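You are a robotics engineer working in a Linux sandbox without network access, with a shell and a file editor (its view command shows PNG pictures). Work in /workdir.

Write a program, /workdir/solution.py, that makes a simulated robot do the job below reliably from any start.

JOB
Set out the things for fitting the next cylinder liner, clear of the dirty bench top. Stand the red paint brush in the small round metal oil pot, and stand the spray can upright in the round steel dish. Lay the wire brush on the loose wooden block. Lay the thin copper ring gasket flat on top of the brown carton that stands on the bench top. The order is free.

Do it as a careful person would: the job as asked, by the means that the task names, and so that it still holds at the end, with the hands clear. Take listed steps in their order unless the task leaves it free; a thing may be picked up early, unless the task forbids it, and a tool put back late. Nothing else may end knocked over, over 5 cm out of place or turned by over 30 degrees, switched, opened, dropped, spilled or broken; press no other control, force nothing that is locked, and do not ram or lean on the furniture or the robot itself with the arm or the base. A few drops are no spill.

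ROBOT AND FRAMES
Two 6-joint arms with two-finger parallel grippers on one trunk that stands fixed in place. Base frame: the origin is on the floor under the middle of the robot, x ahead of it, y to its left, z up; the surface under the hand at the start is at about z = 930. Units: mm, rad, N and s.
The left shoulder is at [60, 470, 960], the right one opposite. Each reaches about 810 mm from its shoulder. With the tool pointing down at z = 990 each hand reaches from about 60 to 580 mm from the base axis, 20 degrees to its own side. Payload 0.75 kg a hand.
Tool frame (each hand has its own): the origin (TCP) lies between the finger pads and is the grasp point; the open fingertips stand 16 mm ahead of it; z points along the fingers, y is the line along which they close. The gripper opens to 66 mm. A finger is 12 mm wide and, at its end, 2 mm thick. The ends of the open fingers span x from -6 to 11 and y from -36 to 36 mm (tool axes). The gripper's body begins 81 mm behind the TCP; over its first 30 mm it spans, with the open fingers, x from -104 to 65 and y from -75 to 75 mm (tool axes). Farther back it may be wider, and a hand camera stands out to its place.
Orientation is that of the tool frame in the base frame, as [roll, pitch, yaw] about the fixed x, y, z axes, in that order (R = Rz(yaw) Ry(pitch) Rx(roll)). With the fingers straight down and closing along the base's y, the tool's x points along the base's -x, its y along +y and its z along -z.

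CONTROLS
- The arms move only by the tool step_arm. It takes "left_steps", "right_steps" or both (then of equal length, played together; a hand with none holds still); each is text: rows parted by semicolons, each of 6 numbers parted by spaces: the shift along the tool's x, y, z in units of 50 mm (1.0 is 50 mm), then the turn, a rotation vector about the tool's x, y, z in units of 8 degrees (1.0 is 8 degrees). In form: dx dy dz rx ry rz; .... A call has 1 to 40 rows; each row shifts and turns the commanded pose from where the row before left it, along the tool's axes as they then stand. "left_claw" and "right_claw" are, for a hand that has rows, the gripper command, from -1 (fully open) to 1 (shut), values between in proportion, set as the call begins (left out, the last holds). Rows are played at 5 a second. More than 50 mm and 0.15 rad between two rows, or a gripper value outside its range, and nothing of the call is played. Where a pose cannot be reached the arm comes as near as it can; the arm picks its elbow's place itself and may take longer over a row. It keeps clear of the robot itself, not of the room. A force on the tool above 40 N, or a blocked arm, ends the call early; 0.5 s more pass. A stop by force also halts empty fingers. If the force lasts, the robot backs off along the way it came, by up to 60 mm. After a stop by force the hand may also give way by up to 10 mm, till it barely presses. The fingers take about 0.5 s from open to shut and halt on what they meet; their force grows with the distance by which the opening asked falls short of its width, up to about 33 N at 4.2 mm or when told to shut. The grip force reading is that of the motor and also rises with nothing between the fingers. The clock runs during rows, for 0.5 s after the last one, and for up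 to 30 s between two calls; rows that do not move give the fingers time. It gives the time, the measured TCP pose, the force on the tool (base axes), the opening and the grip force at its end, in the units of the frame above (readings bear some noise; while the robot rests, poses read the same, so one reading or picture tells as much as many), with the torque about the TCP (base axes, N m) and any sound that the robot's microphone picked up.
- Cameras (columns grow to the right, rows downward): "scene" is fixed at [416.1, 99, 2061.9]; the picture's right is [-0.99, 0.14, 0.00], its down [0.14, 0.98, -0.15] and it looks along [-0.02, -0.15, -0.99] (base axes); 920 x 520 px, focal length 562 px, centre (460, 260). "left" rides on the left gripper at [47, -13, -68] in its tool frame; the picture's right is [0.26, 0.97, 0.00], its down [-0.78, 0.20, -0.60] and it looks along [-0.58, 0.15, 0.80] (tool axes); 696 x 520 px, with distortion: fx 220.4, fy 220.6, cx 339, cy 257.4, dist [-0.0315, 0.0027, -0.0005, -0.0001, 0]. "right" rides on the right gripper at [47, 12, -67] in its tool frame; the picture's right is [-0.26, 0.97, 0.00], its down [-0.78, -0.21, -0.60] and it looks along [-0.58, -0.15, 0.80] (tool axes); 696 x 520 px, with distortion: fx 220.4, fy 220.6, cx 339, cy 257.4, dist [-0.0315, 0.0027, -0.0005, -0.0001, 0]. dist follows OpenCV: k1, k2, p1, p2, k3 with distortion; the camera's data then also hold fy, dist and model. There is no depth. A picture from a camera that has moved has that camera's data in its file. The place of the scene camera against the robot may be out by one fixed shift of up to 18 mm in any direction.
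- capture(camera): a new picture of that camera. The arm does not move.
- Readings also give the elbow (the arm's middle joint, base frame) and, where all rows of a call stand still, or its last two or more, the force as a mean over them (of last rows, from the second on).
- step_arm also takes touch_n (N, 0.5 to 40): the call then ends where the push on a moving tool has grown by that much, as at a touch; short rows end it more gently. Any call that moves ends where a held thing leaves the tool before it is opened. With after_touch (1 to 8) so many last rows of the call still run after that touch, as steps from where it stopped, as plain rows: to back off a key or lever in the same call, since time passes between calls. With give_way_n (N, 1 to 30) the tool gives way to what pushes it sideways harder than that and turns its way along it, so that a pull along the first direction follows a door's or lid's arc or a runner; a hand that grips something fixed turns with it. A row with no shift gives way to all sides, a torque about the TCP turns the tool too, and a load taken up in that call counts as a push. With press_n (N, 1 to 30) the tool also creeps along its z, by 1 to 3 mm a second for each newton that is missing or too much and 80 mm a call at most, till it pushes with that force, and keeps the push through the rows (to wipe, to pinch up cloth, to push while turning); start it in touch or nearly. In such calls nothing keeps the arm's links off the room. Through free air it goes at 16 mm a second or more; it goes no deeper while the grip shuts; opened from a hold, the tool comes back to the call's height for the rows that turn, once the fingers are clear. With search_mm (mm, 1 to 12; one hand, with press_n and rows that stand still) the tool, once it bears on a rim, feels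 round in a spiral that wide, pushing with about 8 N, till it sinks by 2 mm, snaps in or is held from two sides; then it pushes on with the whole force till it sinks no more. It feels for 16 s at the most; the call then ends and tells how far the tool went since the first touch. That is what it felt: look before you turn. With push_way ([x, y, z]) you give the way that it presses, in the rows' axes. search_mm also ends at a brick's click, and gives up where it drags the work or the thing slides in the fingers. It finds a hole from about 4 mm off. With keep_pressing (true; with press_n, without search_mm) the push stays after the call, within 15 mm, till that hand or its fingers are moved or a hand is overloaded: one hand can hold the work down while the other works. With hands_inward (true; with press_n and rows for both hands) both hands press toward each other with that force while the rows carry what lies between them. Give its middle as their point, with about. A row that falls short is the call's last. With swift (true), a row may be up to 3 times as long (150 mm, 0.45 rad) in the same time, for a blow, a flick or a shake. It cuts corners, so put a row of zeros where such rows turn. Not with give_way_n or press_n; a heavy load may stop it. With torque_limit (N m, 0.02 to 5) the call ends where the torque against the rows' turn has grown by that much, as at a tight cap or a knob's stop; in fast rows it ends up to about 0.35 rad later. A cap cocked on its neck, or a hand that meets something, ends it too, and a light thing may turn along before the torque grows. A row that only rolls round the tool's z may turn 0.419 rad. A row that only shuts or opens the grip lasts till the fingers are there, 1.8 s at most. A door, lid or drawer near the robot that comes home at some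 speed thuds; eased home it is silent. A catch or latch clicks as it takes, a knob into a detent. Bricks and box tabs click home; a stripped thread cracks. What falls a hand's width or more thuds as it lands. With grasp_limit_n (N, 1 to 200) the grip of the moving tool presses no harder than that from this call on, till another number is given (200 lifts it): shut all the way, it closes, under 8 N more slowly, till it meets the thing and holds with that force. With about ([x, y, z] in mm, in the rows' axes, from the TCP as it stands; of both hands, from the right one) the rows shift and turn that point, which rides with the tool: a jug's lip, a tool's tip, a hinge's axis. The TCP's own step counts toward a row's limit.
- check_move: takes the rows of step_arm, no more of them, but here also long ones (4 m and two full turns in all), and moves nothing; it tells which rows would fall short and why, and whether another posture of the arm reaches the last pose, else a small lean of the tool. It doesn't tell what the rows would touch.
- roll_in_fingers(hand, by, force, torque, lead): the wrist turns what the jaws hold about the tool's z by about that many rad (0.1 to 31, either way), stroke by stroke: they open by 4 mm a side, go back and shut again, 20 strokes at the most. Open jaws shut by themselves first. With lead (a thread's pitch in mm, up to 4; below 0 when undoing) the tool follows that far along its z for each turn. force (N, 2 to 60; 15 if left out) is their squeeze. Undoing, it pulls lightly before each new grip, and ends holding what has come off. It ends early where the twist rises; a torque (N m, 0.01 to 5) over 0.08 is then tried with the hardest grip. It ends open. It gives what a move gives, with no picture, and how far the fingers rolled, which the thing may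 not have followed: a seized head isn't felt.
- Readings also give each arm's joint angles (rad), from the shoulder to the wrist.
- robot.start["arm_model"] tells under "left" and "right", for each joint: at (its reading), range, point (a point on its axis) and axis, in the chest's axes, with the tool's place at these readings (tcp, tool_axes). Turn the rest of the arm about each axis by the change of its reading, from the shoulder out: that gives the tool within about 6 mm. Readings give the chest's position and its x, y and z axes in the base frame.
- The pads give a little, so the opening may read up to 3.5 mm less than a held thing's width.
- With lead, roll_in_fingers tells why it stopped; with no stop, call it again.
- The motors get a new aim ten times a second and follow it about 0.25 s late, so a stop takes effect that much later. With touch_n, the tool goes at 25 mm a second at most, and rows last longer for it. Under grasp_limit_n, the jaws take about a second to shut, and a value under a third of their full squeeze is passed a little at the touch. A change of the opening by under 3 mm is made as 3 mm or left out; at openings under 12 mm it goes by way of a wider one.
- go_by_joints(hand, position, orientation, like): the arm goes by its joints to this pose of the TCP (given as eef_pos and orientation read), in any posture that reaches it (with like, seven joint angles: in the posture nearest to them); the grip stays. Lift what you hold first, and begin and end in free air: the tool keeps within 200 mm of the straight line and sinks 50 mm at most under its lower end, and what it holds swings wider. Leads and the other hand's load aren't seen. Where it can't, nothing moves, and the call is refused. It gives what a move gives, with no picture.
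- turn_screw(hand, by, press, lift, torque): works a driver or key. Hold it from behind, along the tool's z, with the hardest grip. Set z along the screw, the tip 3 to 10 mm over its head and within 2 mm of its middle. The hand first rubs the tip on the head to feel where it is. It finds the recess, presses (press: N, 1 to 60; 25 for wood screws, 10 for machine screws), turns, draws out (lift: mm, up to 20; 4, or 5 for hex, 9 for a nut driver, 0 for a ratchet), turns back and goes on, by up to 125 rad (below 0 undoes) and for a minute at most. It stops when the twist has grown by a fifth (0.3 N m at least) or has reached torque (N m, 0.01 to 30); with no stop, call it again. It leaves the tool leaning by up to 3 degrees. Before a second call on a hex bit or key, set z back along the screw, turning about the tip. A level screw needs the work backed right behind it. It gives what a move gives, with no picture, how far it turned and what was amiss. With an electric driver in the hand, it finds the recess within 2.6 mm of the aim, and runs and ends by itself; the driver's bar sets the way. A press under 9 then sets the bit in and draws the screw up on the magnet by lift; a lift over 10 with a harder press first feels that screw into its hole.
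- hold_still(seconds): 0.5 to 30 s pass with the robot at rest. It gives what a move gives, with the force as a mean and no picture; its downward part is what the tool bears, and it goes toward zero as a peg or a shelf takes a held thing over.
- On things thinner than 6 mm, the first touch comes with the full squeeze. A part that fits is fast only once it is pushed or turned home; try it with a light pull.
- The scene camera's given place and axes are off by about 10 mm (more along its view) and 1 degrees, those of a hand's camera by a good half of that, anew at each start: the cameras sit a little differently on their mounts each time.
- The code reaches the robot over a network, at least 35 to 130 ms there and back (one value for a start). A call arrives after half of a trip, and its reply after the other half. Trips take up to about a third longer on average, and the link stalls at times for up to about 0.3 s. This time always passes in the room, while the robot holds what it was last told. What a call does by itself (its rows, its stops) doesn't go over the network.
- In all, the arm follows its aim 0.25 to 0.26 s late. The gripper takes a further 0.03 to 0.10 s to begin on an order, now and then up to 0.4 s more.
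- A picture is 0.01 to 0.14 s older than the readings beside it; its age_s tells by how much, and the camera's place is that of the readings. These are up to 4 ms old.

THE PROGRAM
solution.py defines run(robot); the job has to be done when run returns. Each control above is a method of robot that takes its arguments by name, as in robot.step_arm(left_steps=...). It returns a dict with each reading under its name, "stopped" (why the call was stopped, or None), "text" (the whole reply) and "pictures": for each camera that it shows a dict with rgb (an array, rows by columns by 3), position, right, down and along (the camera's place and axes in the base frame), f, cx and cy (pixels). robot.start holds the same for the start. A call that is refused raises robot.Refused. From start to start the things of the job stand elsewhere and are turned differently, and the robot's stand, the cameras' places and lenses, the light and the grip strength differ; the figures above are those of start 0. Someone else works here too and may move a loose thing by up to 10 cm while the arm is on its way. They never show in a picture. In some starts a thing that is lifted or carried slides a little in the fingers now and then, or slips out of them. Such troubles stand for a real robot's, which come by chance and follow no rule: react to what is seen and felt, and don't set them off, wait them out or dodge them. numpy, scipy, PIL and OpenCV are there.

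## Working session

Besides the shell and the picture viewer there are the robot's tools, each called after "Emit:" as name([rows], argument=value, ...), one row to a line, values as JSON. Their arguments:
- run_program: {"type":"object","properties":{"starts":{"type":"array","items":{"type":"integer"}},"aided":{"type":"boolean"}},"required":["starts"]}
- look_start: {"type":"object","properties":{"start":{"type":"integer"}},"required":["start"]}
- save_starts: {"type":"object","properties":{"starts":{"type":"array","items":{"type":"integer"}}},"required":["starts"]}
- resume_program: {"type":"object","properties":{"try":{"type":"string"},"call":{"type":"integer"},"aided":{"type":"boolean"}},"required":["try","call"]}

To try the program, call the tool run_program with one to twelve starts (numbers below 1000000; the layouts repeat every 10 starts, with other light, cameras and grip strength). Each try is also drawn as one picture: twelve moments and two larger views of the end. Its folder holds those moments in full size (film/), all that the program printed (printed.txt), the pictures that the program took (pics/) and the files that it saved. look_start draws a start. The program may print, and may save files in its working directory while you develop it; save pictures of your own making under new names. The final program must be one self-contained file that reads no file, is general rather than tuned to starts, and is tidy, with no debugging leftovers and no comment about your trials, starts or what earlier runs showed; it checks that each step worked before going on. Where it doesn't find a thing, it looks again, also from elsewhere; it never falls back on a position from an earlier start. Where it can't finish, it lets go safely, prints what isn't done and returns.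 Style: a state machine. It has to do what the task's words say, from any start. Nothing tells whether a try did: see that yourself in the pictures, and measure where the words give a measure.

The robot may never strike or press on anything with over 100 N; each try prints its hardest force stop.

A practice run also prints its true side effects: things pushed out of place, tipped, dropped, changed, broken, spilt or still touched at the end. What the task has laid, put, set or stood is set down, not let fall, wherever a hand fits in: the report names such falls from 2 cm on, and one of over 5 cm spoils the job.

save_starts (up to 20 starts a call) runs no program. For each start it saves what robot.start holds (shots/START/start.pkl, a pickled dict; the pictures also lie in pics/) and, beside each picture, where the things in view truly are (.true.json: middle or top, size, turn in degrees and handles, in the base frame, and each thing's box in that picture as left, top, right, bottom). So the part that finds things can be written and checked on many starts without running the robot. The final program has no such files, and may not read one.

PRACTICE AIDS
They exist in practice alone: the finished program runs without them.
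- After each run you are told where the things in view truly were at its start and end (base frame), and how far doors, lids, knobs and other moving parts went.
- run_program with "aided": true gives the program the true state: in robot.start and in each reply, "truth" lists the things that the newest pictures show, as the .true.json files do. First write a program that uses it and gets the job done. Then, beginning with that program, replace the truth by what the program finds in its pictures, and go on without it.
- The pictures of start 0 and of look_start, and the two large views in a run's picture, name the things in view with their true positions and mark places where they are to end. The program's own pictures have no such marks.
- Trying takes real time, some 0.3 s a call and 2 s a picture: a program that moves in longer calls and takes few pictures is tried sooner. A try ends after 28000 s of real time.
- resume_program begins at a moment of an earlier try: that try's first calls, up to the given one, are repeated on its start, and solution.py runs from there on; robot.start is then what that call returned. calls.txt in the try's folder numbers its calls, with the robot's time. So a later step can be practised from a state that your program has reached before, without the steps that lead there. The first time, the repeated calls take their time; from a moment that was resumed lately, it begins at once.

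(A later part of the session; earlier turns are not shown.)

```bash
cd /workdir && ls -la . src dev && wc -l src/*.py dev/*.py && cat src/10_geometry.py src/20_arm.py
```

```text
.:
total 92
drwxr-xr-x  9 agent agent  4096 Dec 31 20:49 .
drwxr-xr-x 22 root  root   4096 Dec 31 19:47 ..
drwxr-xr-x  2 agent agent  4096 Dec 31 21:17 dev
drwxr-xr-x  3 agent agent  4096 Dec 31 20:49 old
drwxr-xr-x  2 agent agent  4096 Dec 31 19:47 pics
drwxr-xr-x 15 agent agent  4096 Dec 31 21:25 runs
drwxr-xr-x 22 agent agent  4096 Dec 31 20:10 shots
-rw-r--r--  1 agent agent 55617 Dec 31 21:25 solution.py
drwxr-xr-x  2 agent agent  4096 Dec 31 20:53 src
drwxr-xr-x  3 agent agent  4096 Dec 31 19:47 start0

dev:
total 16016
drwxr-xr-x 2 agent agent    4096 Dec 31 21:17 .
drwxr-xr-x 9 agent agent    4096 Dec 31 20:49 ..
-rw-r--r-- 1 agent agent       0 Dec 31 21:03 SNAP
-rw-r--r-- 1 agent agent    1298 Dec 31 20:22 an1.py
-rw-r--r-- 1 agent agent    3029 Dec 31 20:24 an2.py
-rw-r--r-- 1 agent agent  367784 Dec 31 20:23 cal18.pkl
-rw-r--r-- 1 agent agent  369948 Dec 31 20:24 cal28.pkl
-rw-r--r-- 1 agent agent  377272 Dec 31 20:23 cal8.pkl
-rw-r--r-- 1 agent agent    1388 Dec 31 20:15 cam0.py
-rw-r--r-- 1 agent agent    1243 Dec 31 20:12 e1.py
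-rw-r--r-- 1 agent agent    1505 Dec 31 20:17 e2.py
-rw-r--r-- 1 agent agent    1424 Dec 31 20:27 e3.py
-rw-r--r-- 1 agent agent    2677 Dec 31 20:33 e4.py
-rw-r--r-- 1 agent agent    2434 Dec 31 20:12 explib.py
-rw-r--r-- 1 agent agent    1511 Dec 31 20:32 fr.py
-rw-r--r-- 1 agent agent 1742335 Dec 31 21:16 h.png
-rw-r--r-- 1 agent agent 1788405 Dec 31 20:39 h1.png
-rw-r--r-- 1 agent agent    1486 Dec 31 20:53 harness.py
-rw-r--r-- 1 agent agent    1154 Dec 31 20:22 kin0.py
-rw-r--r-- 1 agent agent     368 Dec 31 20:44 lay.py
-rw-r--r-- 1 agent agent     796 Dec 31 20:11 list.py
-rw-r--r-- 1 agent agent 4667346 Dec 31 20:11 m0.png
-rw-r--r-- 1 agent agent 4670949 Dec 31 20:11 m1.png
-rwxr-xr-x 1 agent agent     241 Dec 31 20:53 mk.sh
-rw-r--r-- 1 agent agent     825 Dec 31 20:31 mont.py
-rw-r--r-- 1 agent agent    2270 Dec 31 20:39 off.py
-rw-r--r-- 1 agent agent     770 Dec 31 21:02 pics.py
-rw-r--r-- 1 agent agent    1810 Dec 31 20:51 plan0.py
-rw-r--r-- 1 agent agent    3494 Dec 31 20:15 reg0.py
-rw-r--r-- 1 agent agent    2354 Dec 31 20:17 reg1.py
-rw-r--r-- 1 agent agent      32 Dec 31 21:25 resume.json
-rw-r--r-- 1 agent agent     474 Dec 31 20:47 shape.py
-rw-r--r-- 1 agent agent    2993 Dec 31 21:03 trace.py
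-rw-r--r-- 1 agent agent    1727 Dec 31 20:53 truthsight.py
-rw-r--r-- 1 agent agent     820 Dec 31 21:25 x1.py
-rw-r--r-- 1 agent agent    2524 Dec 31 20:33 xcommon.py
-rw-r--r-- 1 agent agent 2283009 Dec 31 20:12 z.png

src:
total 68
drwxr-xr-x 2 agent agent  4096 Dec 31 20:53 .
drwxr-xr-x 9 agent agent  4096 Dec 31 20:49 ..
-rw-r--r-- 1 agent agent  6528 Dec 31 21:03 10_geometry.py
-rw-r--r-- 1 agent agent  9949 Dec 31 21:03 20_arm.py
-rw-r--r-- 1 agent agent  8762 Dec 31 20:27 30_calibration.py
-rw-r--r-- 1 agent agent  5744 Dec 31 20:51 40_world.py
-rw-r--r-- 1 agent agent 10864 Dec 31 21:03 60_errands.py
-rw-r--r-- 1 agent agent  6744 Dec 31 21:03 80_machine.py
  179 src/10_geometry.py
  196 src/20_arm.py
  159 src/30_calibration.py
  119 src/40_world.py
  236 src/60_errands.py
  166 src/80_machine.py
   22 dev/an1.py
   49 dev/an2.py
   25 dev/cam0.py
   29 dev/e1.py
   30 dev/e2.py
   29 dev/e3.py
   49 dev/e4.py
   48 dev/explib.py
   29 dev/fr.py
   35 dev/harness.py
   20 dev/kin0.py
    6 dev/lay.py
   14 dev/list.py
   12 dev/mont.py
   33 dev/off.py
    9 dev/pics.py
   26 dev/plan0.py
   64 dev/reg0.py
   43 dev/reg1.py
   10 dev/shape.py
   53 dev/trace.py
   27 dev/truthsight.py
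   11 dev/x1.py
   38 dev/xcommon.py
 1766 total
import collections
import copy
import enum
import functools
import itertools
from dataclasses import dataclass
from typing import NamedTuple

import cv2
import numpy as np
from scipy.optimize import least_squares
from scipy.spatial.transform import Rotation

BENCH = 930.0
UP = np.array([0.0, 0.0, 1.0])
AMPLE = 30.0


# --------------------------------------------------------------------------
# Geometry: poses are 4 x 4 matrices, lengths mm, angles rad
# --------------------------------------------------------------------------

def shift(x=0.0, y=0.0, z=0.0):
    pose = np.eye(4)
    pose[:3, 3] = x, y, z
    return pose


def turn(axis, angle):
    """A turn about the x, y or z axis (0, 1, 2), or one for each of an array of angles."""
    a, b = (axis + 1) % 3, (axis + 2) % 3
    pose = np.zeros(np.shape(angle) + (4, 4))
    pose[..., axis, axis] = pose[..., 3, 3] = 1
    pose[..., a, a] = pose[..., b, b] = np.cos(angle)
    pose[..., b, a] = np.sin(angle)
    pose[..., a, b] = -pose[..., b, a]
    return pose


turn_x, turn_y, turn_z = (functools.partial(turn, axis) for axis in range(3))


def from_vector(vector):
    """The pose of a shift and a rotation vector (six numbers)."""
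    pose = shift(*vector[:3])
    pose[:3, :3] = cv2.Rodrigues(np.asarray(vector[3:], float))[0]
    return pose


def to_vector(pose):
    return np.r_[pose[:3, 3], Rotation.from_matrix(pose[:3, :3]).as_rotvec()]


def inverse(pose):
    result = np.eye(4)
    result[:3, :3] = pose[:3, :3].T
    result[:3, 3] = -pose[:3, :3].T @ pose[:3, 3]
    return result


def apply(poses, points):
    """Rows of points as moved by a pose, or by each of an array of poses."""
    return np.asarray(points, float) @ np.swapaxes(poses[..., :3, :3], -1, -2) + poses[..., None, :3, 3]


def between(start, end, parts):
    """The poses that lie these parts of the way along the straight line."""
    steps = np.outer(parts, to_vector(inverse(start) @ end))
    poses = np.tile(np.eye(4), (len(steps), 1, 1))
    poses[:, :3, :3], poses[:, :3, 3] = Rotation.from_rotvec(steps[:, 3:]).as_matrix(), steps[:, :3]
    return start @ poses


def apart(first, second, lever=250.0):
    """How far two poses differ, a turn counting by the arc of a lever."""
    step = to_vector(inverse(first) @ second)
    return max(np.linalg.norm(step[:3]), lever * np.linalg.norm(step[3:]))


def bearing(vector):
    return np.arctan2(vector[1], vector[0])


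def tool_pose(position, heading, tilt=0.0, roll=0.0):
    """Fingers down, leant by tilt toward the heading, then rolled about themselves."""
    return shift(*position) @ turn_z(heading) @ turn_y(np.pi - tilt) @ turn_z(roll)


def on_plane(points, height):
    points = np.asarray(points, float)
    return np.concatenate([points, np.full(points.shape[:-1] + (1,), height)], -1)


def wrap(angle, period=2 * np.pi):
    return (angle + period / 2) % period - period / 2


class View:
    """A picture and the camera that took it."""

    def __init__(self, picture):
        self.rgb = np.asarray(picture["rgb"], np.uint8)
        left, _, right = np.linalg.svd(np.c_[picture["right"], picture["down"], picture["along"]])
        self.pose = shift(*picture["position"])
        self.pose[:3, :3] = left @ right
        self.focal = np.array([picture["f"], picture.get("fy", picture["f"])], float)
        self.centre = np.array([picture["cx"], picture["cy"]], float)
        self.distortion = np.array(picture.get("dist", np.zeros(5)), float)

    @property
    def position(self):
        return self.pose[:3, 3]

    def at(self, pose):
        view = copy.copy(self)
        view.pose = pose
        return view

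    def project(self, points):
        """Pixels of points; those behind the camera or far aside land outside the picture."""
        local = (np.asarray(points, float) - self.position) @ self.pose[:3, :3]
        depth = np.maximum(local[..., 2], 1e-3)
        x, y = local[..., 0] / depth, local[..., 1] / depth
        k1, k2, p1, p2, k3 = self.distortion
        square = np.minimum(x * x + y * y, 8.0)
        radial = 1 + square * (k1 + square * (k2 + square * k3))
        u = x * radial + 2 * p1 * np.clip(x * y, -8, 8) + p2 * (square + 2 * np.minimum(x * x, 8))
        v = y * radial + 2 * p2 * np.clip(x * y, -8, 8) + p1 * (square + 2 * np.minimum(y * y, 8))
        return np.clip(np.stack([u, v], -1), -20, 20) * self.focal + self.centre

    def holds(self, pixels, margin=2):
        rows, columns = self.rgb.shape[:2]
        return ((pixels[..., 0] >= margin) & (pixels[..., 0] <= columns - 1 - margin)
                & (pixels[..., 1] >= margin) & (pixels[..., 1] <= rows - 1 - margin))

    def rays(self, pixels):
        flat = (np.asarray(pixels, float) - self.centre) / self.focal
        if self.distortion.any():
            flat = cv2.undistortPointsIter(flat.reshape(-1, 1, 2), np.eye(3), self.distortion,
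                                           None, None, (3, 30, 1e-8)).reshape(flat.shape)
        return on_plane(flat, 1.0) @ self.pose[:3, :3].T

    def hit(self, pixels, height):
        """Where the rays of these pixels meet a level plane."""
        rays = self.rays(pixels)
        return self.position + rays * ((height - self.position[2]) / rays[..., 2:])


class Grid:
    """A level raster over a part of the bench; rows run along y, columns along x."""

    def __init__(self, low, high, cell):
        self.low, self.cell = np.array(low, float), cell
        self.points = np.stack(np.meshgrid(np.arange(low[0], high[0], cell),
                                           np.arange(low[1], high[1], cell)), -1)

    def place(self, column, row):
        return self.low + self.cell * np.stack([column, row], -1)

    def pixels(self, view, height):
        return view.project(on_plane(self.points, height)).astype(np.float32)


def sample(image, pixels, interpolation=cv2.INTER_LINEAR):
    """The image's values at a two-dimensional array of pixels."""
    pixels = pixels.astype(np.float32)
    return cv2.remap(image, pixels[..., 0], pixels[..., 1], interpolation,
                     borderMode=cv2.BORDER_REPLICATE)


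def eased(steps):
    """Parts of a way, up to 1, that start and end slowly."""
    speeds = np.r_[0.3, 0.7, np.ones(max(int(np.ceil(steps)) - 2, 0)), 0.7, 0.3]
    return np.cumsum(speeds) / speeds.sum()


def vertex(before, peak, after):
    """Where a parabola through three values peaks, from the middle one."""
    return float(np.clip((before - after) / (2 * (before - 2 * peak + after) - 1e-9), -1, 1))


# --------------------------------------------------------------------------
# The arms
# --------------------------------------------------------------------------

class Setback(Exception):
    """A step did not work out; the state machine decides what comes next."""


def finger_points(opening):
    """Points on the outlines of both fingers, in the tool frame."""
    sections = [(16, -1, 9, 2), (4, -4, 13, 6), (-10, -7, 17, 11), (-25, -11, 22, 17),
                (-40, -16, 27, 24), (-55, -18, 32, 30), (-70, -18, 26, 34)]
    return np.array([(x, side * (opening / 2 + y), z) for side in (1, -1) for z, low, high, thick in sections
                     for x in (low, (low + high) / 2, high) for y in (0, thick)], float)


class Arm:
    """One arm's kinematics and moves. Joints and poses are the true ones, not the read ones."""

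    JOINTS = [0, 1, 3, 4, 5, 6]
    MARGIN = np.array([0.15, 0.10, 0.42, 0.15, 0.07, 0.15])
    OPEN = 66.0
    HAND_BALLS = np.array([(x, y, -98, 22) for x in (-20, 8) for y in (-55, -27, 0, 27, 55)]
                          + [(55, -13, -80, 16), (55, 13, -80, 16), (-88, 0, -113, 34), (-55, 0, -122, 24),
                             (-8, 0, -120, 36), (5, 0, -155, 42), (0, 0, -200, 45)], float)
    FOREARM_BALLS = np.array([(0, 0, z, 58 if z < 100 else 44) for z in range(-30, 300, 40)], float)
    UPPER_ARM_BALLS = np.array([(0, 0, z, 55) for z in range(100, 300, 45)], float)

    def __init__(self, robot, side):
        self.robot, self.side = robot, side
        model = robot.start["arm_model"][side]
        points = np.array(model["point"])
        self.outward = np.sign(points[1, 1])
        mirror = np.sign(model["axis"][0][2])
        self.signs = np.array([mirror, 1, 1, mirror, 1, mirror])
        self.shoulder = points[1] + np.round(robot.start["chest position"])
        upper = points[3] - points[1]
        self.upper = np.linalg.norm(upper)
        self.fore = np.linalg.norm(points[5] - points[3])
        self.hand = np.linalg.norm(model["tcp"] - points[5])
        ahead = turn_z(mirror * model["at"][0])[:3, 0]
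        self.crank = np.arctan2(upper @ ahead, upper[2]) - model["at"][1]
        limits = np.array(model["range"])[self.JOINTS]
        self.lowest, self.highest = limits[:, 0] + self.MARGIN, limits[:, 1] - self.MARGIN
        self.lowest[4] = 0.2
        self.offsets, self.mount = np.zeros(6), np.zeros(6)
        self.reading = robot.start
        self.lens = inverse(self.read_pose()) @ View(robot.start["pictures"][side]).pose
        self.start_afresh()

    def start_afresh(self):
        """Count the next rows from the measured pose."""
        self.aim, self.goal = self.read_pose(), self.joints
        self.trend, self.trim = np.zeros(6), np.zeros(6)

    def links(self, joints):
        """The frames of the upper arm, the forearm and the tool, for a set of joints or a path."""
        swing, lean, bend, twist, pitch, roll = np.asarray(joints).T
        upper = shift(*self.shoulder) @ turn_z(swing) @ turn_y(lean + self.crank)
        fore = upper @ shift(z=self.upper) @ turn_y(bend - self.crank)
        wrist = fore @ shift(z=self.fore) @ turn_z(twist) @ turn_y(pitch)
        return upper, fore, wrist @ turn_z(roll) @ shift(z=self.hand)

    def forward(self, joints):
        return self.links(joints)[2]

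    def solve(self, poses):
        """The joints of a pose or of several, with the elbow up and the wrist bent forward."""
        x, y, z = (poses[..., :3, 3] - self.hand * poses[..., :3, 2] - self.shoulder).T
        cosine = (x * x + y * y + z * z - self.upper ** 2 - self.fore ** 2) / (2 * self.upper * self.fore)
        swing, bend = np.arctan2(y, x), np.arccos(np.clip(cosine, -1, 1))
        lean = (np.arctan2(np.hypot(x, y), z)
                - np.arctan2(self.fore * np.sin(bend), self.upper + self.fore * np.cos(bend)))
        rest = turn_y(-lean - bend) @ turn_z(-swing) @ poses
        return np.stack([swing, lean - self.crank, bend + self.crank,
                         np.arctan2(rest[..., 1, 2], rest[..., 0, 2]),
                         np.arccos(np.clip(rest[..., 2, 2], -1, 1)),
                         np.arctan2(rest[..., 2, 1], -rest[..., 2, 0])], -1)

    def slack(self, path):
        """How near the joints come to their limits or to the wrist's dead point."""
        read = path - self.offsets
        return min((read - self.lowest).min(), (self.highest - read).min())

    def balls(self, path):
        """The centres along a path, and the radii, of balls that enclose the arm behind its fingers."""
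        parts = self.UPPER_ARM_BALLS, self.FOREARM_BALLS, self.HAND_BALLS
        centres = [apply(frames, part[:, :3]) for frames, part in zip(self.links(path), parts)]
        return np.concatenate(centres, -2), np.concatenate(parts)[:, 3]

    def line(self, start, *poses):
        """The path of joints on which the tool goes straight from pose to pose."""
        path = [start[None]]
        for origin, pose in zip((self.forward(start),) + poses, poses):
            parts = np.linspace(0, 1, int(apart(origin, pose) / 8) + 2)[1:]
            path.append(self.solve(between(origin, pose, parts)))
        return np.concatenate(path)

    @staticmethod
    def swing(*stops):
        """The path on which all joints turn evenly from stop to stop."""
        legs = [np.linspace(a, b, int(np.abs(b - a).max() / 0.03) + 2)[1:] for a, b in zip(stops, stops[1:])]
        return np.concatenate([stops[0][None]] + legs)

    def drawn_in(self, swing):
        """The joints that hold the hand high and near the shoulder."""
        pose = shift(*self.shoulder) @ turn_z(swing) @ tool_pose((240, 0, 275), 0, 0.25)
        return self.solve(pose)

    def read(self, name):
        return self.reading[f"{self.side}_{name}"]

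    def read_pose(self):
        pose = shift(*self.read("eef_pos"))
        pose[:3, :3] = Rotation.from_euler("xyz", self.read("orientation")).as_matrix()
        return pose

    def read_joints(self):
        coarse = np.array(self.read("joint angles"))[self.JOINTS] * self.signs
        fine = self.solve(self.read_pose())
        return fine if np.abs(fine - coarse).max() < 0.01 else coarse

    @property
    def joints(self):
        return self.read_joints() + self.offsets

    @property
    def pose(self):
        return self.forward(self.joints)

    @property
    def opening(self):
        return self.read("grip_width")

    def camera_pose(self, read_joints, offsets, mount):
        return self.forward(read_joints + offsets) @ from_vector(mount) @ self.lens

    def lead(self, joints):
        """How far the motors must be sent beyond these joints against friction and weight."""
        reach = np.linalg.norm((self.forward(joints) @ [0, 0, -self.hand, 1])[:2] - self.shoulder[:2]) / 400
        sag = np.array([0, -0.7 * reach, -0.18, 0, 0, 0])
        friction = np.array([0.18, 0.5 + 0.4 * reach, 0.52, 0.28, 0.33, 0.35])
        return np.radians(sag + friction * self.trend) + self.trim

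    def play(self, stops, opening=None, **options):
        """Play one row for each set of joints; a call that ends early is a setback."""
        if opening is not None:
            options[f"{self.side}_claw"] = float(1 - 2 * np.clip(opening / self.OPEN, 0, 1))
        aims = [self.aim]
        for joints in stops:
            self.trend = np.clip(self.trend + np.clip((joints - self.goal) / 0.001, -0.8, 0.8), -1, 1)
            self.goal = joints
            end = self.forward(joints + self.lead(joints) - self.offsets)
            aims.extend(between(aims[-1], end, np.linspace(0, 1, int(apart(aims[-1], end, 320) / 45) + 2)[1:]))
        steps = [to_vector(inverse(a) @ b) for a, b in zip(aims, aims[1:])]
        rows = [" ".join(f"{v:.5f}" for v in np.r_[step[:3] / 50, np.degrees(step[3:]) / 8]) for step in steps]
        for first in range(0, len(rows), 40):
            options[f"{self.side}_steps"] = "; ".join(rows[first:first + 40])
            self.reading = self.robot.step_arm(**options)
            if self.reading.get("stopped"):
                self.start_afresh()
                raise Setback(self.reading["stopped"])
            if any(key.startswith(f"{self.side} hand out of reach") for key in self.reading):
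                self.reading = self.robot.go_by_joints(hand=self.side, position=self.read("eef_pos"),
                                                       orientation=self.read("orientation"),
                                                       like=self.read("joint angles"))
                self.start_afresh()
                raise Setback(f"the {self.side} arm fell short")
        self.aim = aims[-1]

    def follow(self, path, pace, **options):
        """Go along a path at about pace mm a row, starting and ending slowly."""
        tools = self.forward(path)
        strides = np.max([np.linalg.norm(np.diff(tools[:, :3, 3], axis=0), axis=1),
                          180 * np.linalg.norm(np.diff(tools[:, :3, :3], axis=0), axis=(1, 2)),
                          200 * np.abs(np.diff(path, axis=0)).max(1)], 0)
        way = np.r_[0, np.cumsum(strides + 1e-6)]
        marks = way[-1] * eased(way[-1] / pace)
        self.play(np.stack([np.interp(marks, way, joint) for joint in path.T], -1), **options)

    def rest(self, rows=1, **options):
        self.play([self.goal] * rows, **options)

    def settle(self, tolerance=1.5, tries=6):
        """Nudge the joints that friction has left short of the goal."""
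        for _ in range(tries):
            if apart(self.pose, self.forward(self.goal), 85) < tolerance:
                break
            error = self.goal - self.joints
            off = np.abs(error) > np.radians([0.07, 0.08, 0.08, 0.15, 0.15, 0.25])
            onward = error * self.trend > 0
            self.trim = np.clip(self.trim + error * off * onward, -0.025, 0.025)
            self.trend = np.where(off & ~onward, np.sign(error), self.trend)
            self.rest()
```

```bash
cd /workdir && cat src/30_calibration.py src/40_world.py
```

```text
# --------------------------------------------------------------------------
# Calibration: the specks of the bench top tie the hand cameras to the scene camera
# --------------------------------------------------------------------------

class Calibration:
    """Estimates the scene camera's pose and each arm's joint offsets and camera mount."""

    SCENE_SPREAD = np.array([12, 12, 15, 0.02, 0.02, 0.02])
    ARM_SPREAD = np.array([0.02, 0.015, 0.015, 0.03, 0.03, 0.04, 6, 6, 6, 0.008, 0.008, 0.008])
    WIDE, NARROW = np.array([25, 25, 15, 0.06, 0.06, 0.06]), np.array([5, 5, 5, 0.015, 0.015, 0.015])

    def __init__(self, arms):
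        self.arms = arms
        self.spread = np.r_[self.SCENE_SPREAD, np.tile(self.ARM_SPREAD, len(arms))]
        self.values = np.zeros(len(self.spread))
        self.sightings = []
        self.grid = Grid((120, -800), (960, 800), 1.5)
        self.given = self.chart_view = self.chart = None

    def scene_pose(self, values=None):
        values = self.values if values is None else values
        return self.given @ from_vector(values[:6])

    def draw_chart(self, view):
        """Take a scene picture as the chart of the bench's specks."""
        if self.given is None:
            self.given = view.pose
        self.chart_view = view.at(self.scene_pose())
        self.chart = self.specks(self.chart_view, 0.6)[0]

    def specks(self, view, blur):
        """The bench's fine dark marks as seen from above, and where they can be made out."""
        pixels = self.grid.pixels(view, BENCH)
        grey = np.log(view.rgb.astype(np.float32).mean(2) + 8)
        down, across = np.gradient(pixels, axis=0), np.gradient(pixels, axis=1)
        area = np.abs(down[..., 0] * across[..., 1] - down[..., 1] * across[..., 0])
        detail = area / (np.sqrt((down ** 2).sum(-1) + (across ** 2).sum(-1)) + 1e-6)
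        near = np.clip((np.sqrt(area) - 1.5) / 2, 0, 1)
        flat = ((1 - near) * sample(grey, pixels, cv2.INTER_CUBIC)
                + near * sample(cv2.GaussianBlur(grey, (0, 0), 1.5), pixels))
        flat = cv2.GaussianBlur(flat, (0, 0), blur)
        ground = cv2.medianBlur(np.clip((flat - 2) * 70, 0, 255).astype(np.uint8), 9) / np.float32(70) + 2
        slope = np.hypot(cv2.Sobel(ground, -1, 1, 0), cv2.Sobel(ground, -1, 0, 1)) / 8
        unfit = (slope > 0.05) | (ground < np.log(34)) | ~view.holds(pixels, 3) | (detail < 0.2)
        fit = cv2.dilate(unfit.astype(np.uint8), np.ones((7, 7), np.uint8)) == 0
        marks = np.clip(flat - cv2.GaussianBlur(ground, (0, 0), 0.7), -0.15, 0.05)
        return (marks * fit).astype(np.float32), fit

    def match(self, view, half, reach, stride):
        """For patches of a hand picture: their place on the bench, that on the chart, and a score."""
        marks, fit = self.specks(view, 1.0)
        size, border = 2 * half + 1, reach + half
        chart = cv2.copyMakeBorder(self.chart, border, border, border, border, cv2.BORDER_CONSTANT)
        energy = cv2.boxFilter(chart * chart, -1, (size, size), normalize=False) + 5e-5 * size * size
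        cover = cv2.boxFilter(fit.astype(np.float32), -1, (size, size))
        span = np.arange(-half, half + 1)
        found = []
        for row, column in itertools.product(range(half, marks.shape[0] - half, stride),
                                             range(half, marks.shape[1] - half, stride)):
            if cover[row, column] < 0.6:
                continue
            patch = marks[row - half:row + half + 1, column - half:column + half + 1]
            patch = patch - patch.mean()
            weight = patch * patch + 1e-12
            window = np.s_[row:row + 2 * border + 1, column:column + 2 * border + 1]
            score = cv2.matchTemplate(chart[window], patch, cv2.TM_CCORR)
            score /= np.sqrt(energy[window][half:-half, half:-half] * weight.sum())
            _, best, _, (x, y) = cv2.minMaxLoc(score)
            if best > 0.33 and 0 < x < 2 * reach and 0 < y < 2 * reach:
                here = self.grid.place(column + weight.sum(0) @ span / weight.sum(),
                                       row + weight.sum(1) @ span / weight.sum())
                move = np.array([x + vertex(*score[y, x - 1:x + 2]), y + vertex(*score[y - 1:y + 2, x])])
                found.append(np.r_[here, here + (move - reach) * self.grid.cell, best])
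        return np.array(found).reshape(-1, 5)

    @staticmethod
    def agreeing(view, found, spread, tolerance):
        """The matches that one small move of the camera explains."""
        rays = on_plane(found[:, :2], BENCH) - view.position
        moves = np.concatenate([np.tile(np.eye(3), (len(rays), 1, 1)),
                                np.stack([np.cross(axis, rays) for axis in np.eye(3)], -1)], -1)
        moves = (moves[:, :2] - rays[:, :2, None] / rays[:, 2:, None] * moves[:, 2:]) * spread
        slant = np.linalg.norm(rays, axis=1) / -rays[:, 2]
        allowed = tolerance * np.maximum(1, slant / 1.6) ** 1.5
        moves, gaps = moves / allowed[:, None, None], (found[:, 2:4] - found[:, :2]) / allowed[:, None]
        odds = found[:, 4] ** 4
        picks = np.random.default_rng(0).choice(len(found), (1500, 3), p=odds / odds.sum())
        a, b = 3 * moves[picks].reshape(-1, 6, 6), 3 * gaps[picks].reshape(-1, 6, 1)
        trials = np.linalg.solve(a.transpose(0, 2, 1) @ a + np.eye(6), a.transpose(0, 2, 1) @ b)[..., 0]
        misses = ((np.einsum("mij,nj->nmi", moves, trials) - gaps) ** 2).sum(-1)
        support = np.clip(1 - misses, 0, 1) @ found[:, 4] - 0.1 * (trials ** 2).sum(1)
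        return found[misses[support.argmax()] < 1]

    def register(self, view, rough):
        """Pixels of a hand picture and the scene pixels of the same specks, or None."""
        spread = self.WIDE if rough else self.NARROW
        passes = [(20, 60 if rough else 20, 12, 5.0), (16, 8, 10, 2.5), (12, 4, 10, 1.5)]
        start = view.pose
        for half, reach, stride, tolerance in passes:
            found = self.match(view, half, reach, stride)
            if len(found) >= 12:
                found = self.agreeing(view, found, spread, tolerance)
            if len(found) < 12:
                return None
            pixels, places = view.project(on_plane(found[:, :2], BENCH)), on_plane(found[:, 2:4], BENCH)
            noise = self.noise(view, places)

            def misfit(x):
                return np.r_[((view.at(start @ from_vector(x * spread)).project(places) - pixels) / noise).ravel(), x]

            guess = to_vector(inverse(start) @ view.pose) / spread
            view = view.at(start @ from_vector(least_squares(misfit, guess, loss="soft_l1").x * spread))
        if len(found) < 30 or np.median(found[:, 4]) < 0.5:
            return None
        chosen = np.linspace(0, len(found) - 1, 30).astype(int)
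        return pixels[chosen], self.chart_view.project(places[chosen]), noise[chosen]

    @staticmethod
    def noise(view, places):
        """The expected error of a match in pixels."""
        return np.hypot(0.7, 0.7 * view.focal[0] / np.linalg.norm(places - view.position, axis=1))[:, None]

    def count(self, arm):
        return sum(sighting[0] is arm for sighting in self.sightings)

    def add(self, arm, view):
        """Use a picture that the resting arm has just taken; tells whether it was of use."""
        pairs = self.register(view, self.count(arm) < 2)
        if pairs is None:
            return False
        self.sightings.append((arm, arm.read_joints(), view) + pairs)
        self.adjust()
        return True

    def adjust(self):
        def misfit(scaled):
            values = scaled * self.spread
            scene = self.chart_view.at(self.scene_pose(values))
            rows = [scaled]
            for arm, joints, view, pixels, scene_pixels, noise in self.sightings:
                own = values[6:].reshape(-1, 12)[self.arms.index(arm)]
                seen = view.at(arm.camera_pose(joints, own[:6], own[6:])).project(scene.hit(scene_pixels, BENCH))
                rows.append(((seen - pixels) / (2 * noise)).ravel())
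            return np.concatenate(rows)

        def softened(squares):
            """Pixel misses count less as they grow; the priors stay quadratic."""
            root = np.sqrt(1 + squares)
            loss = np.stack([2 * (root - 1), 1 / root, -0.5 / root ** 3])
            priors = len(self.spread)
            loss[:, :priors] = squares[:priors], np.ones(priors), np.zeros(priors)
            return loss

        self.values = least_squares(misfit, self.values / self.spread, loss=softened, ftol=1e-4).x * self.spread
        for arm, own in zip(self.arms, self.values[6:].reshape(-1, 12)):
            arm.offsets, arm.mount = own[:6], own[6:]
        self.draw_chart(self.chart_view)


# --------------------------------------------------------------------------
# The things and the room they leave
# --------------------------------------------------------------------------

class Solid(NamedTuple):
    """An upright box with rounded corners in a thing's frame; a cylinder is all corner."""

    middle: float
    half_length: float
    half_width: float
    corner: float
    bottom: float
    top: float

    def distance(self, points):
        x = np.abs(points[..., 0] - self.middle) - self.half_length + self.corner
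        y = np.abs(points[..., 1]) - self.half_width + self.corner
        side = np.hypot(np.maximum(x, 0), np.maximum(y, 0)) + np.minimum(np.maximum(x, y), 0) - self.corner
        end = np.maximum(self.bottom - points[..., 2], points[..., 2] - self.top)
        return np.hypot(np.maximum(side, 0), np.maximum(end, 0)) + np.minimum(np.maximum(side, end), 0)

    def hull(self):
        """Points round the solid's bottom and top."""
        if self.corner:
            flat = circle(self.corner, max(8, int(self.corner / 3)))
        else:
            flat = [(x, y) for x in np.linspace(-self.half_length, self.half_length, int(self.half_length / 8))
                    for y in (-self.half_width, self.half_width)]
        return np.array([(self.middle + x, y, z) for x, y in flat for z in (self.bottom, self.top)])


def circle(radius, count):
    angles = np.linspace(0, 2 * np.pi, count, endpoint=False)
    return radius * np.stack([np.cos(angles), np.sin(angles)], -1)


def cylinder(radius, bottom, top):
    return Solid(0, radius, radius, radius, bottom, top)


class Thing:
    """Its frame lies in the middle of its underside, with x along it, from a handle to a head."""

    def __init__(self, name, *solids):
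        self.name, self.solids = name, solids
        self.hull = np.concatenate([solid.hull() for solid in solids])
        self.height = self.hull[:, 2].max()


PAINT_BRUSH = Thing("paint brush", Solid(-44, 44, 12, 0, 0, 13), Solid(44, 44, 20.5, 0, 0, 13))
POT = Thing("oil pot", cylinder(44, 0, 60))
CAN = Thing("spray can", cylinder(32.5, 0, 155), cylinder(19, 155, 200), cylinder(24, 200, 214))
DISH = Thing("steel dish", cylinder(75, 0, 42))
WIRE_BRUSH = Thing("wire brush", Solid(-70, 63, 11.5, 0, 26, 40), Solid(63, 70, 15, 0, 0, 40))
BLOCK = Thing("wooden block", Solid(0, 117.5, 25, 0, 0, 40))
RING = Thing("copper ring", cylinder(96, 0, 2))
CARTON = Thing("carton", Solid(0, 95, 95, 0, 0, 70))
THINGS = [CARTON, BLOCK, WIRE_BRUSH, RING, PAINT_BRUSH, POT, DISH, CAN]


class World:
    """Where the things and the bench's front edge were last seen."""

    def __init__(self):
        self.poses = {}
        self.edge = -np.inf

    def distance(self, points, skip=()):
        """How far the points are from the bench and the things, less those to skip."""
        ahead, above = self.edge - points[..., 0], points[..., 2] - BENCH
        gaps = np.hypot(np.maximum(ahead, 0), np.maximum(above, 0)) + np.minimum(np.maximum(ahead, above), 0)
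        if BENCH in skip:
            gaps = np.full_like(gaps, np.inf)
        for thing, pose in self.poses.items():
            if thing not in skip:
                local = (points - pose[:3, 3]) @ pose[:3, :3]
                for solid in thing.solids:
                    gaps = np.minimum(gaps, solid.distance(local))
        return gaps

    def strain(self, arm, path, opening, near=(), load=None, margin=0.0):
        """What a path costs for its nearness to things and joint limits; infinite where it is blocked.

        The fingers and the load, a thing with its pose in the tool frame, may touch what is near."""
        path = np.atleast_2d(path)
        slack = arm.slack(path)
        if slack < 0 or np.abs(np.diff(path, axis=0)).max(initial=0) > 0.2:
            return np.inf
        carried = (load[0],) if load else ()
        centres, radii = arm.balls(path)
        points = np.r_[finger_points(opening), apply(load[1], load[0].hull)] if load else finger_points(opening)
        rooms = np.array([200 * slack, (self.distance(centres, carried) - radii).min() - margin,
                          self.distance(apply(arm.forward(path), points), near + carried).min() - margin])
        return np.inf if rooms.min() < 0 else 10 * (np.clip(1 - rooms / AMPLE, 0, 1) ** 2).sum()

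    def route(self, arm, start, end, opening, load=None, margin=0.0):
        """The cost and the path of a swing from joints to joints, arched as high as need be."""
        lean, best = np.array([0, -0.15, 0, 0, 0, 0]), (np.inf, None)
        for first, last in sorted(itertools.product(range(5), repeat=2), key=sum):
            arch = 0.3 * (first + last)
            if arch >= best[0]:
                break
            path = arm.swing(start, start + first * lean, end + last * lean, end)
            cost = arch + self.strain(arm, path, opening, load=load, margin=margin)
            if cost < best[0]:
                best = cost, path
        return best

    def reach(self, arm, end, opening, margin=0.0):
        """The cost and the path of an empty hand's way to some joints; it swings far only while drawn in."""
        start = arm.goal
        if abs(end[0] - start[0]) < 0.9 and apart(arm.forward(start), arm.forward(end), 0) < 350:
            return self.route(arm, start, end, opening, margin=margin)
        stops = [arm.drawn_in(np.clip(joints[0] * arm.outward, -1.2, 1.2) * arm.outward) for joints in (start, end)]
        (first, out), (last, back) = (self.route(arm, *pair, opening, margin=margin)
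                                      for pair in ((start, stops[0]), (stops[1], end)))
        return (first + last, np.r_[out, arm.swing(*stops), back]) if first + last < np.inf else (np.inf, None)
```

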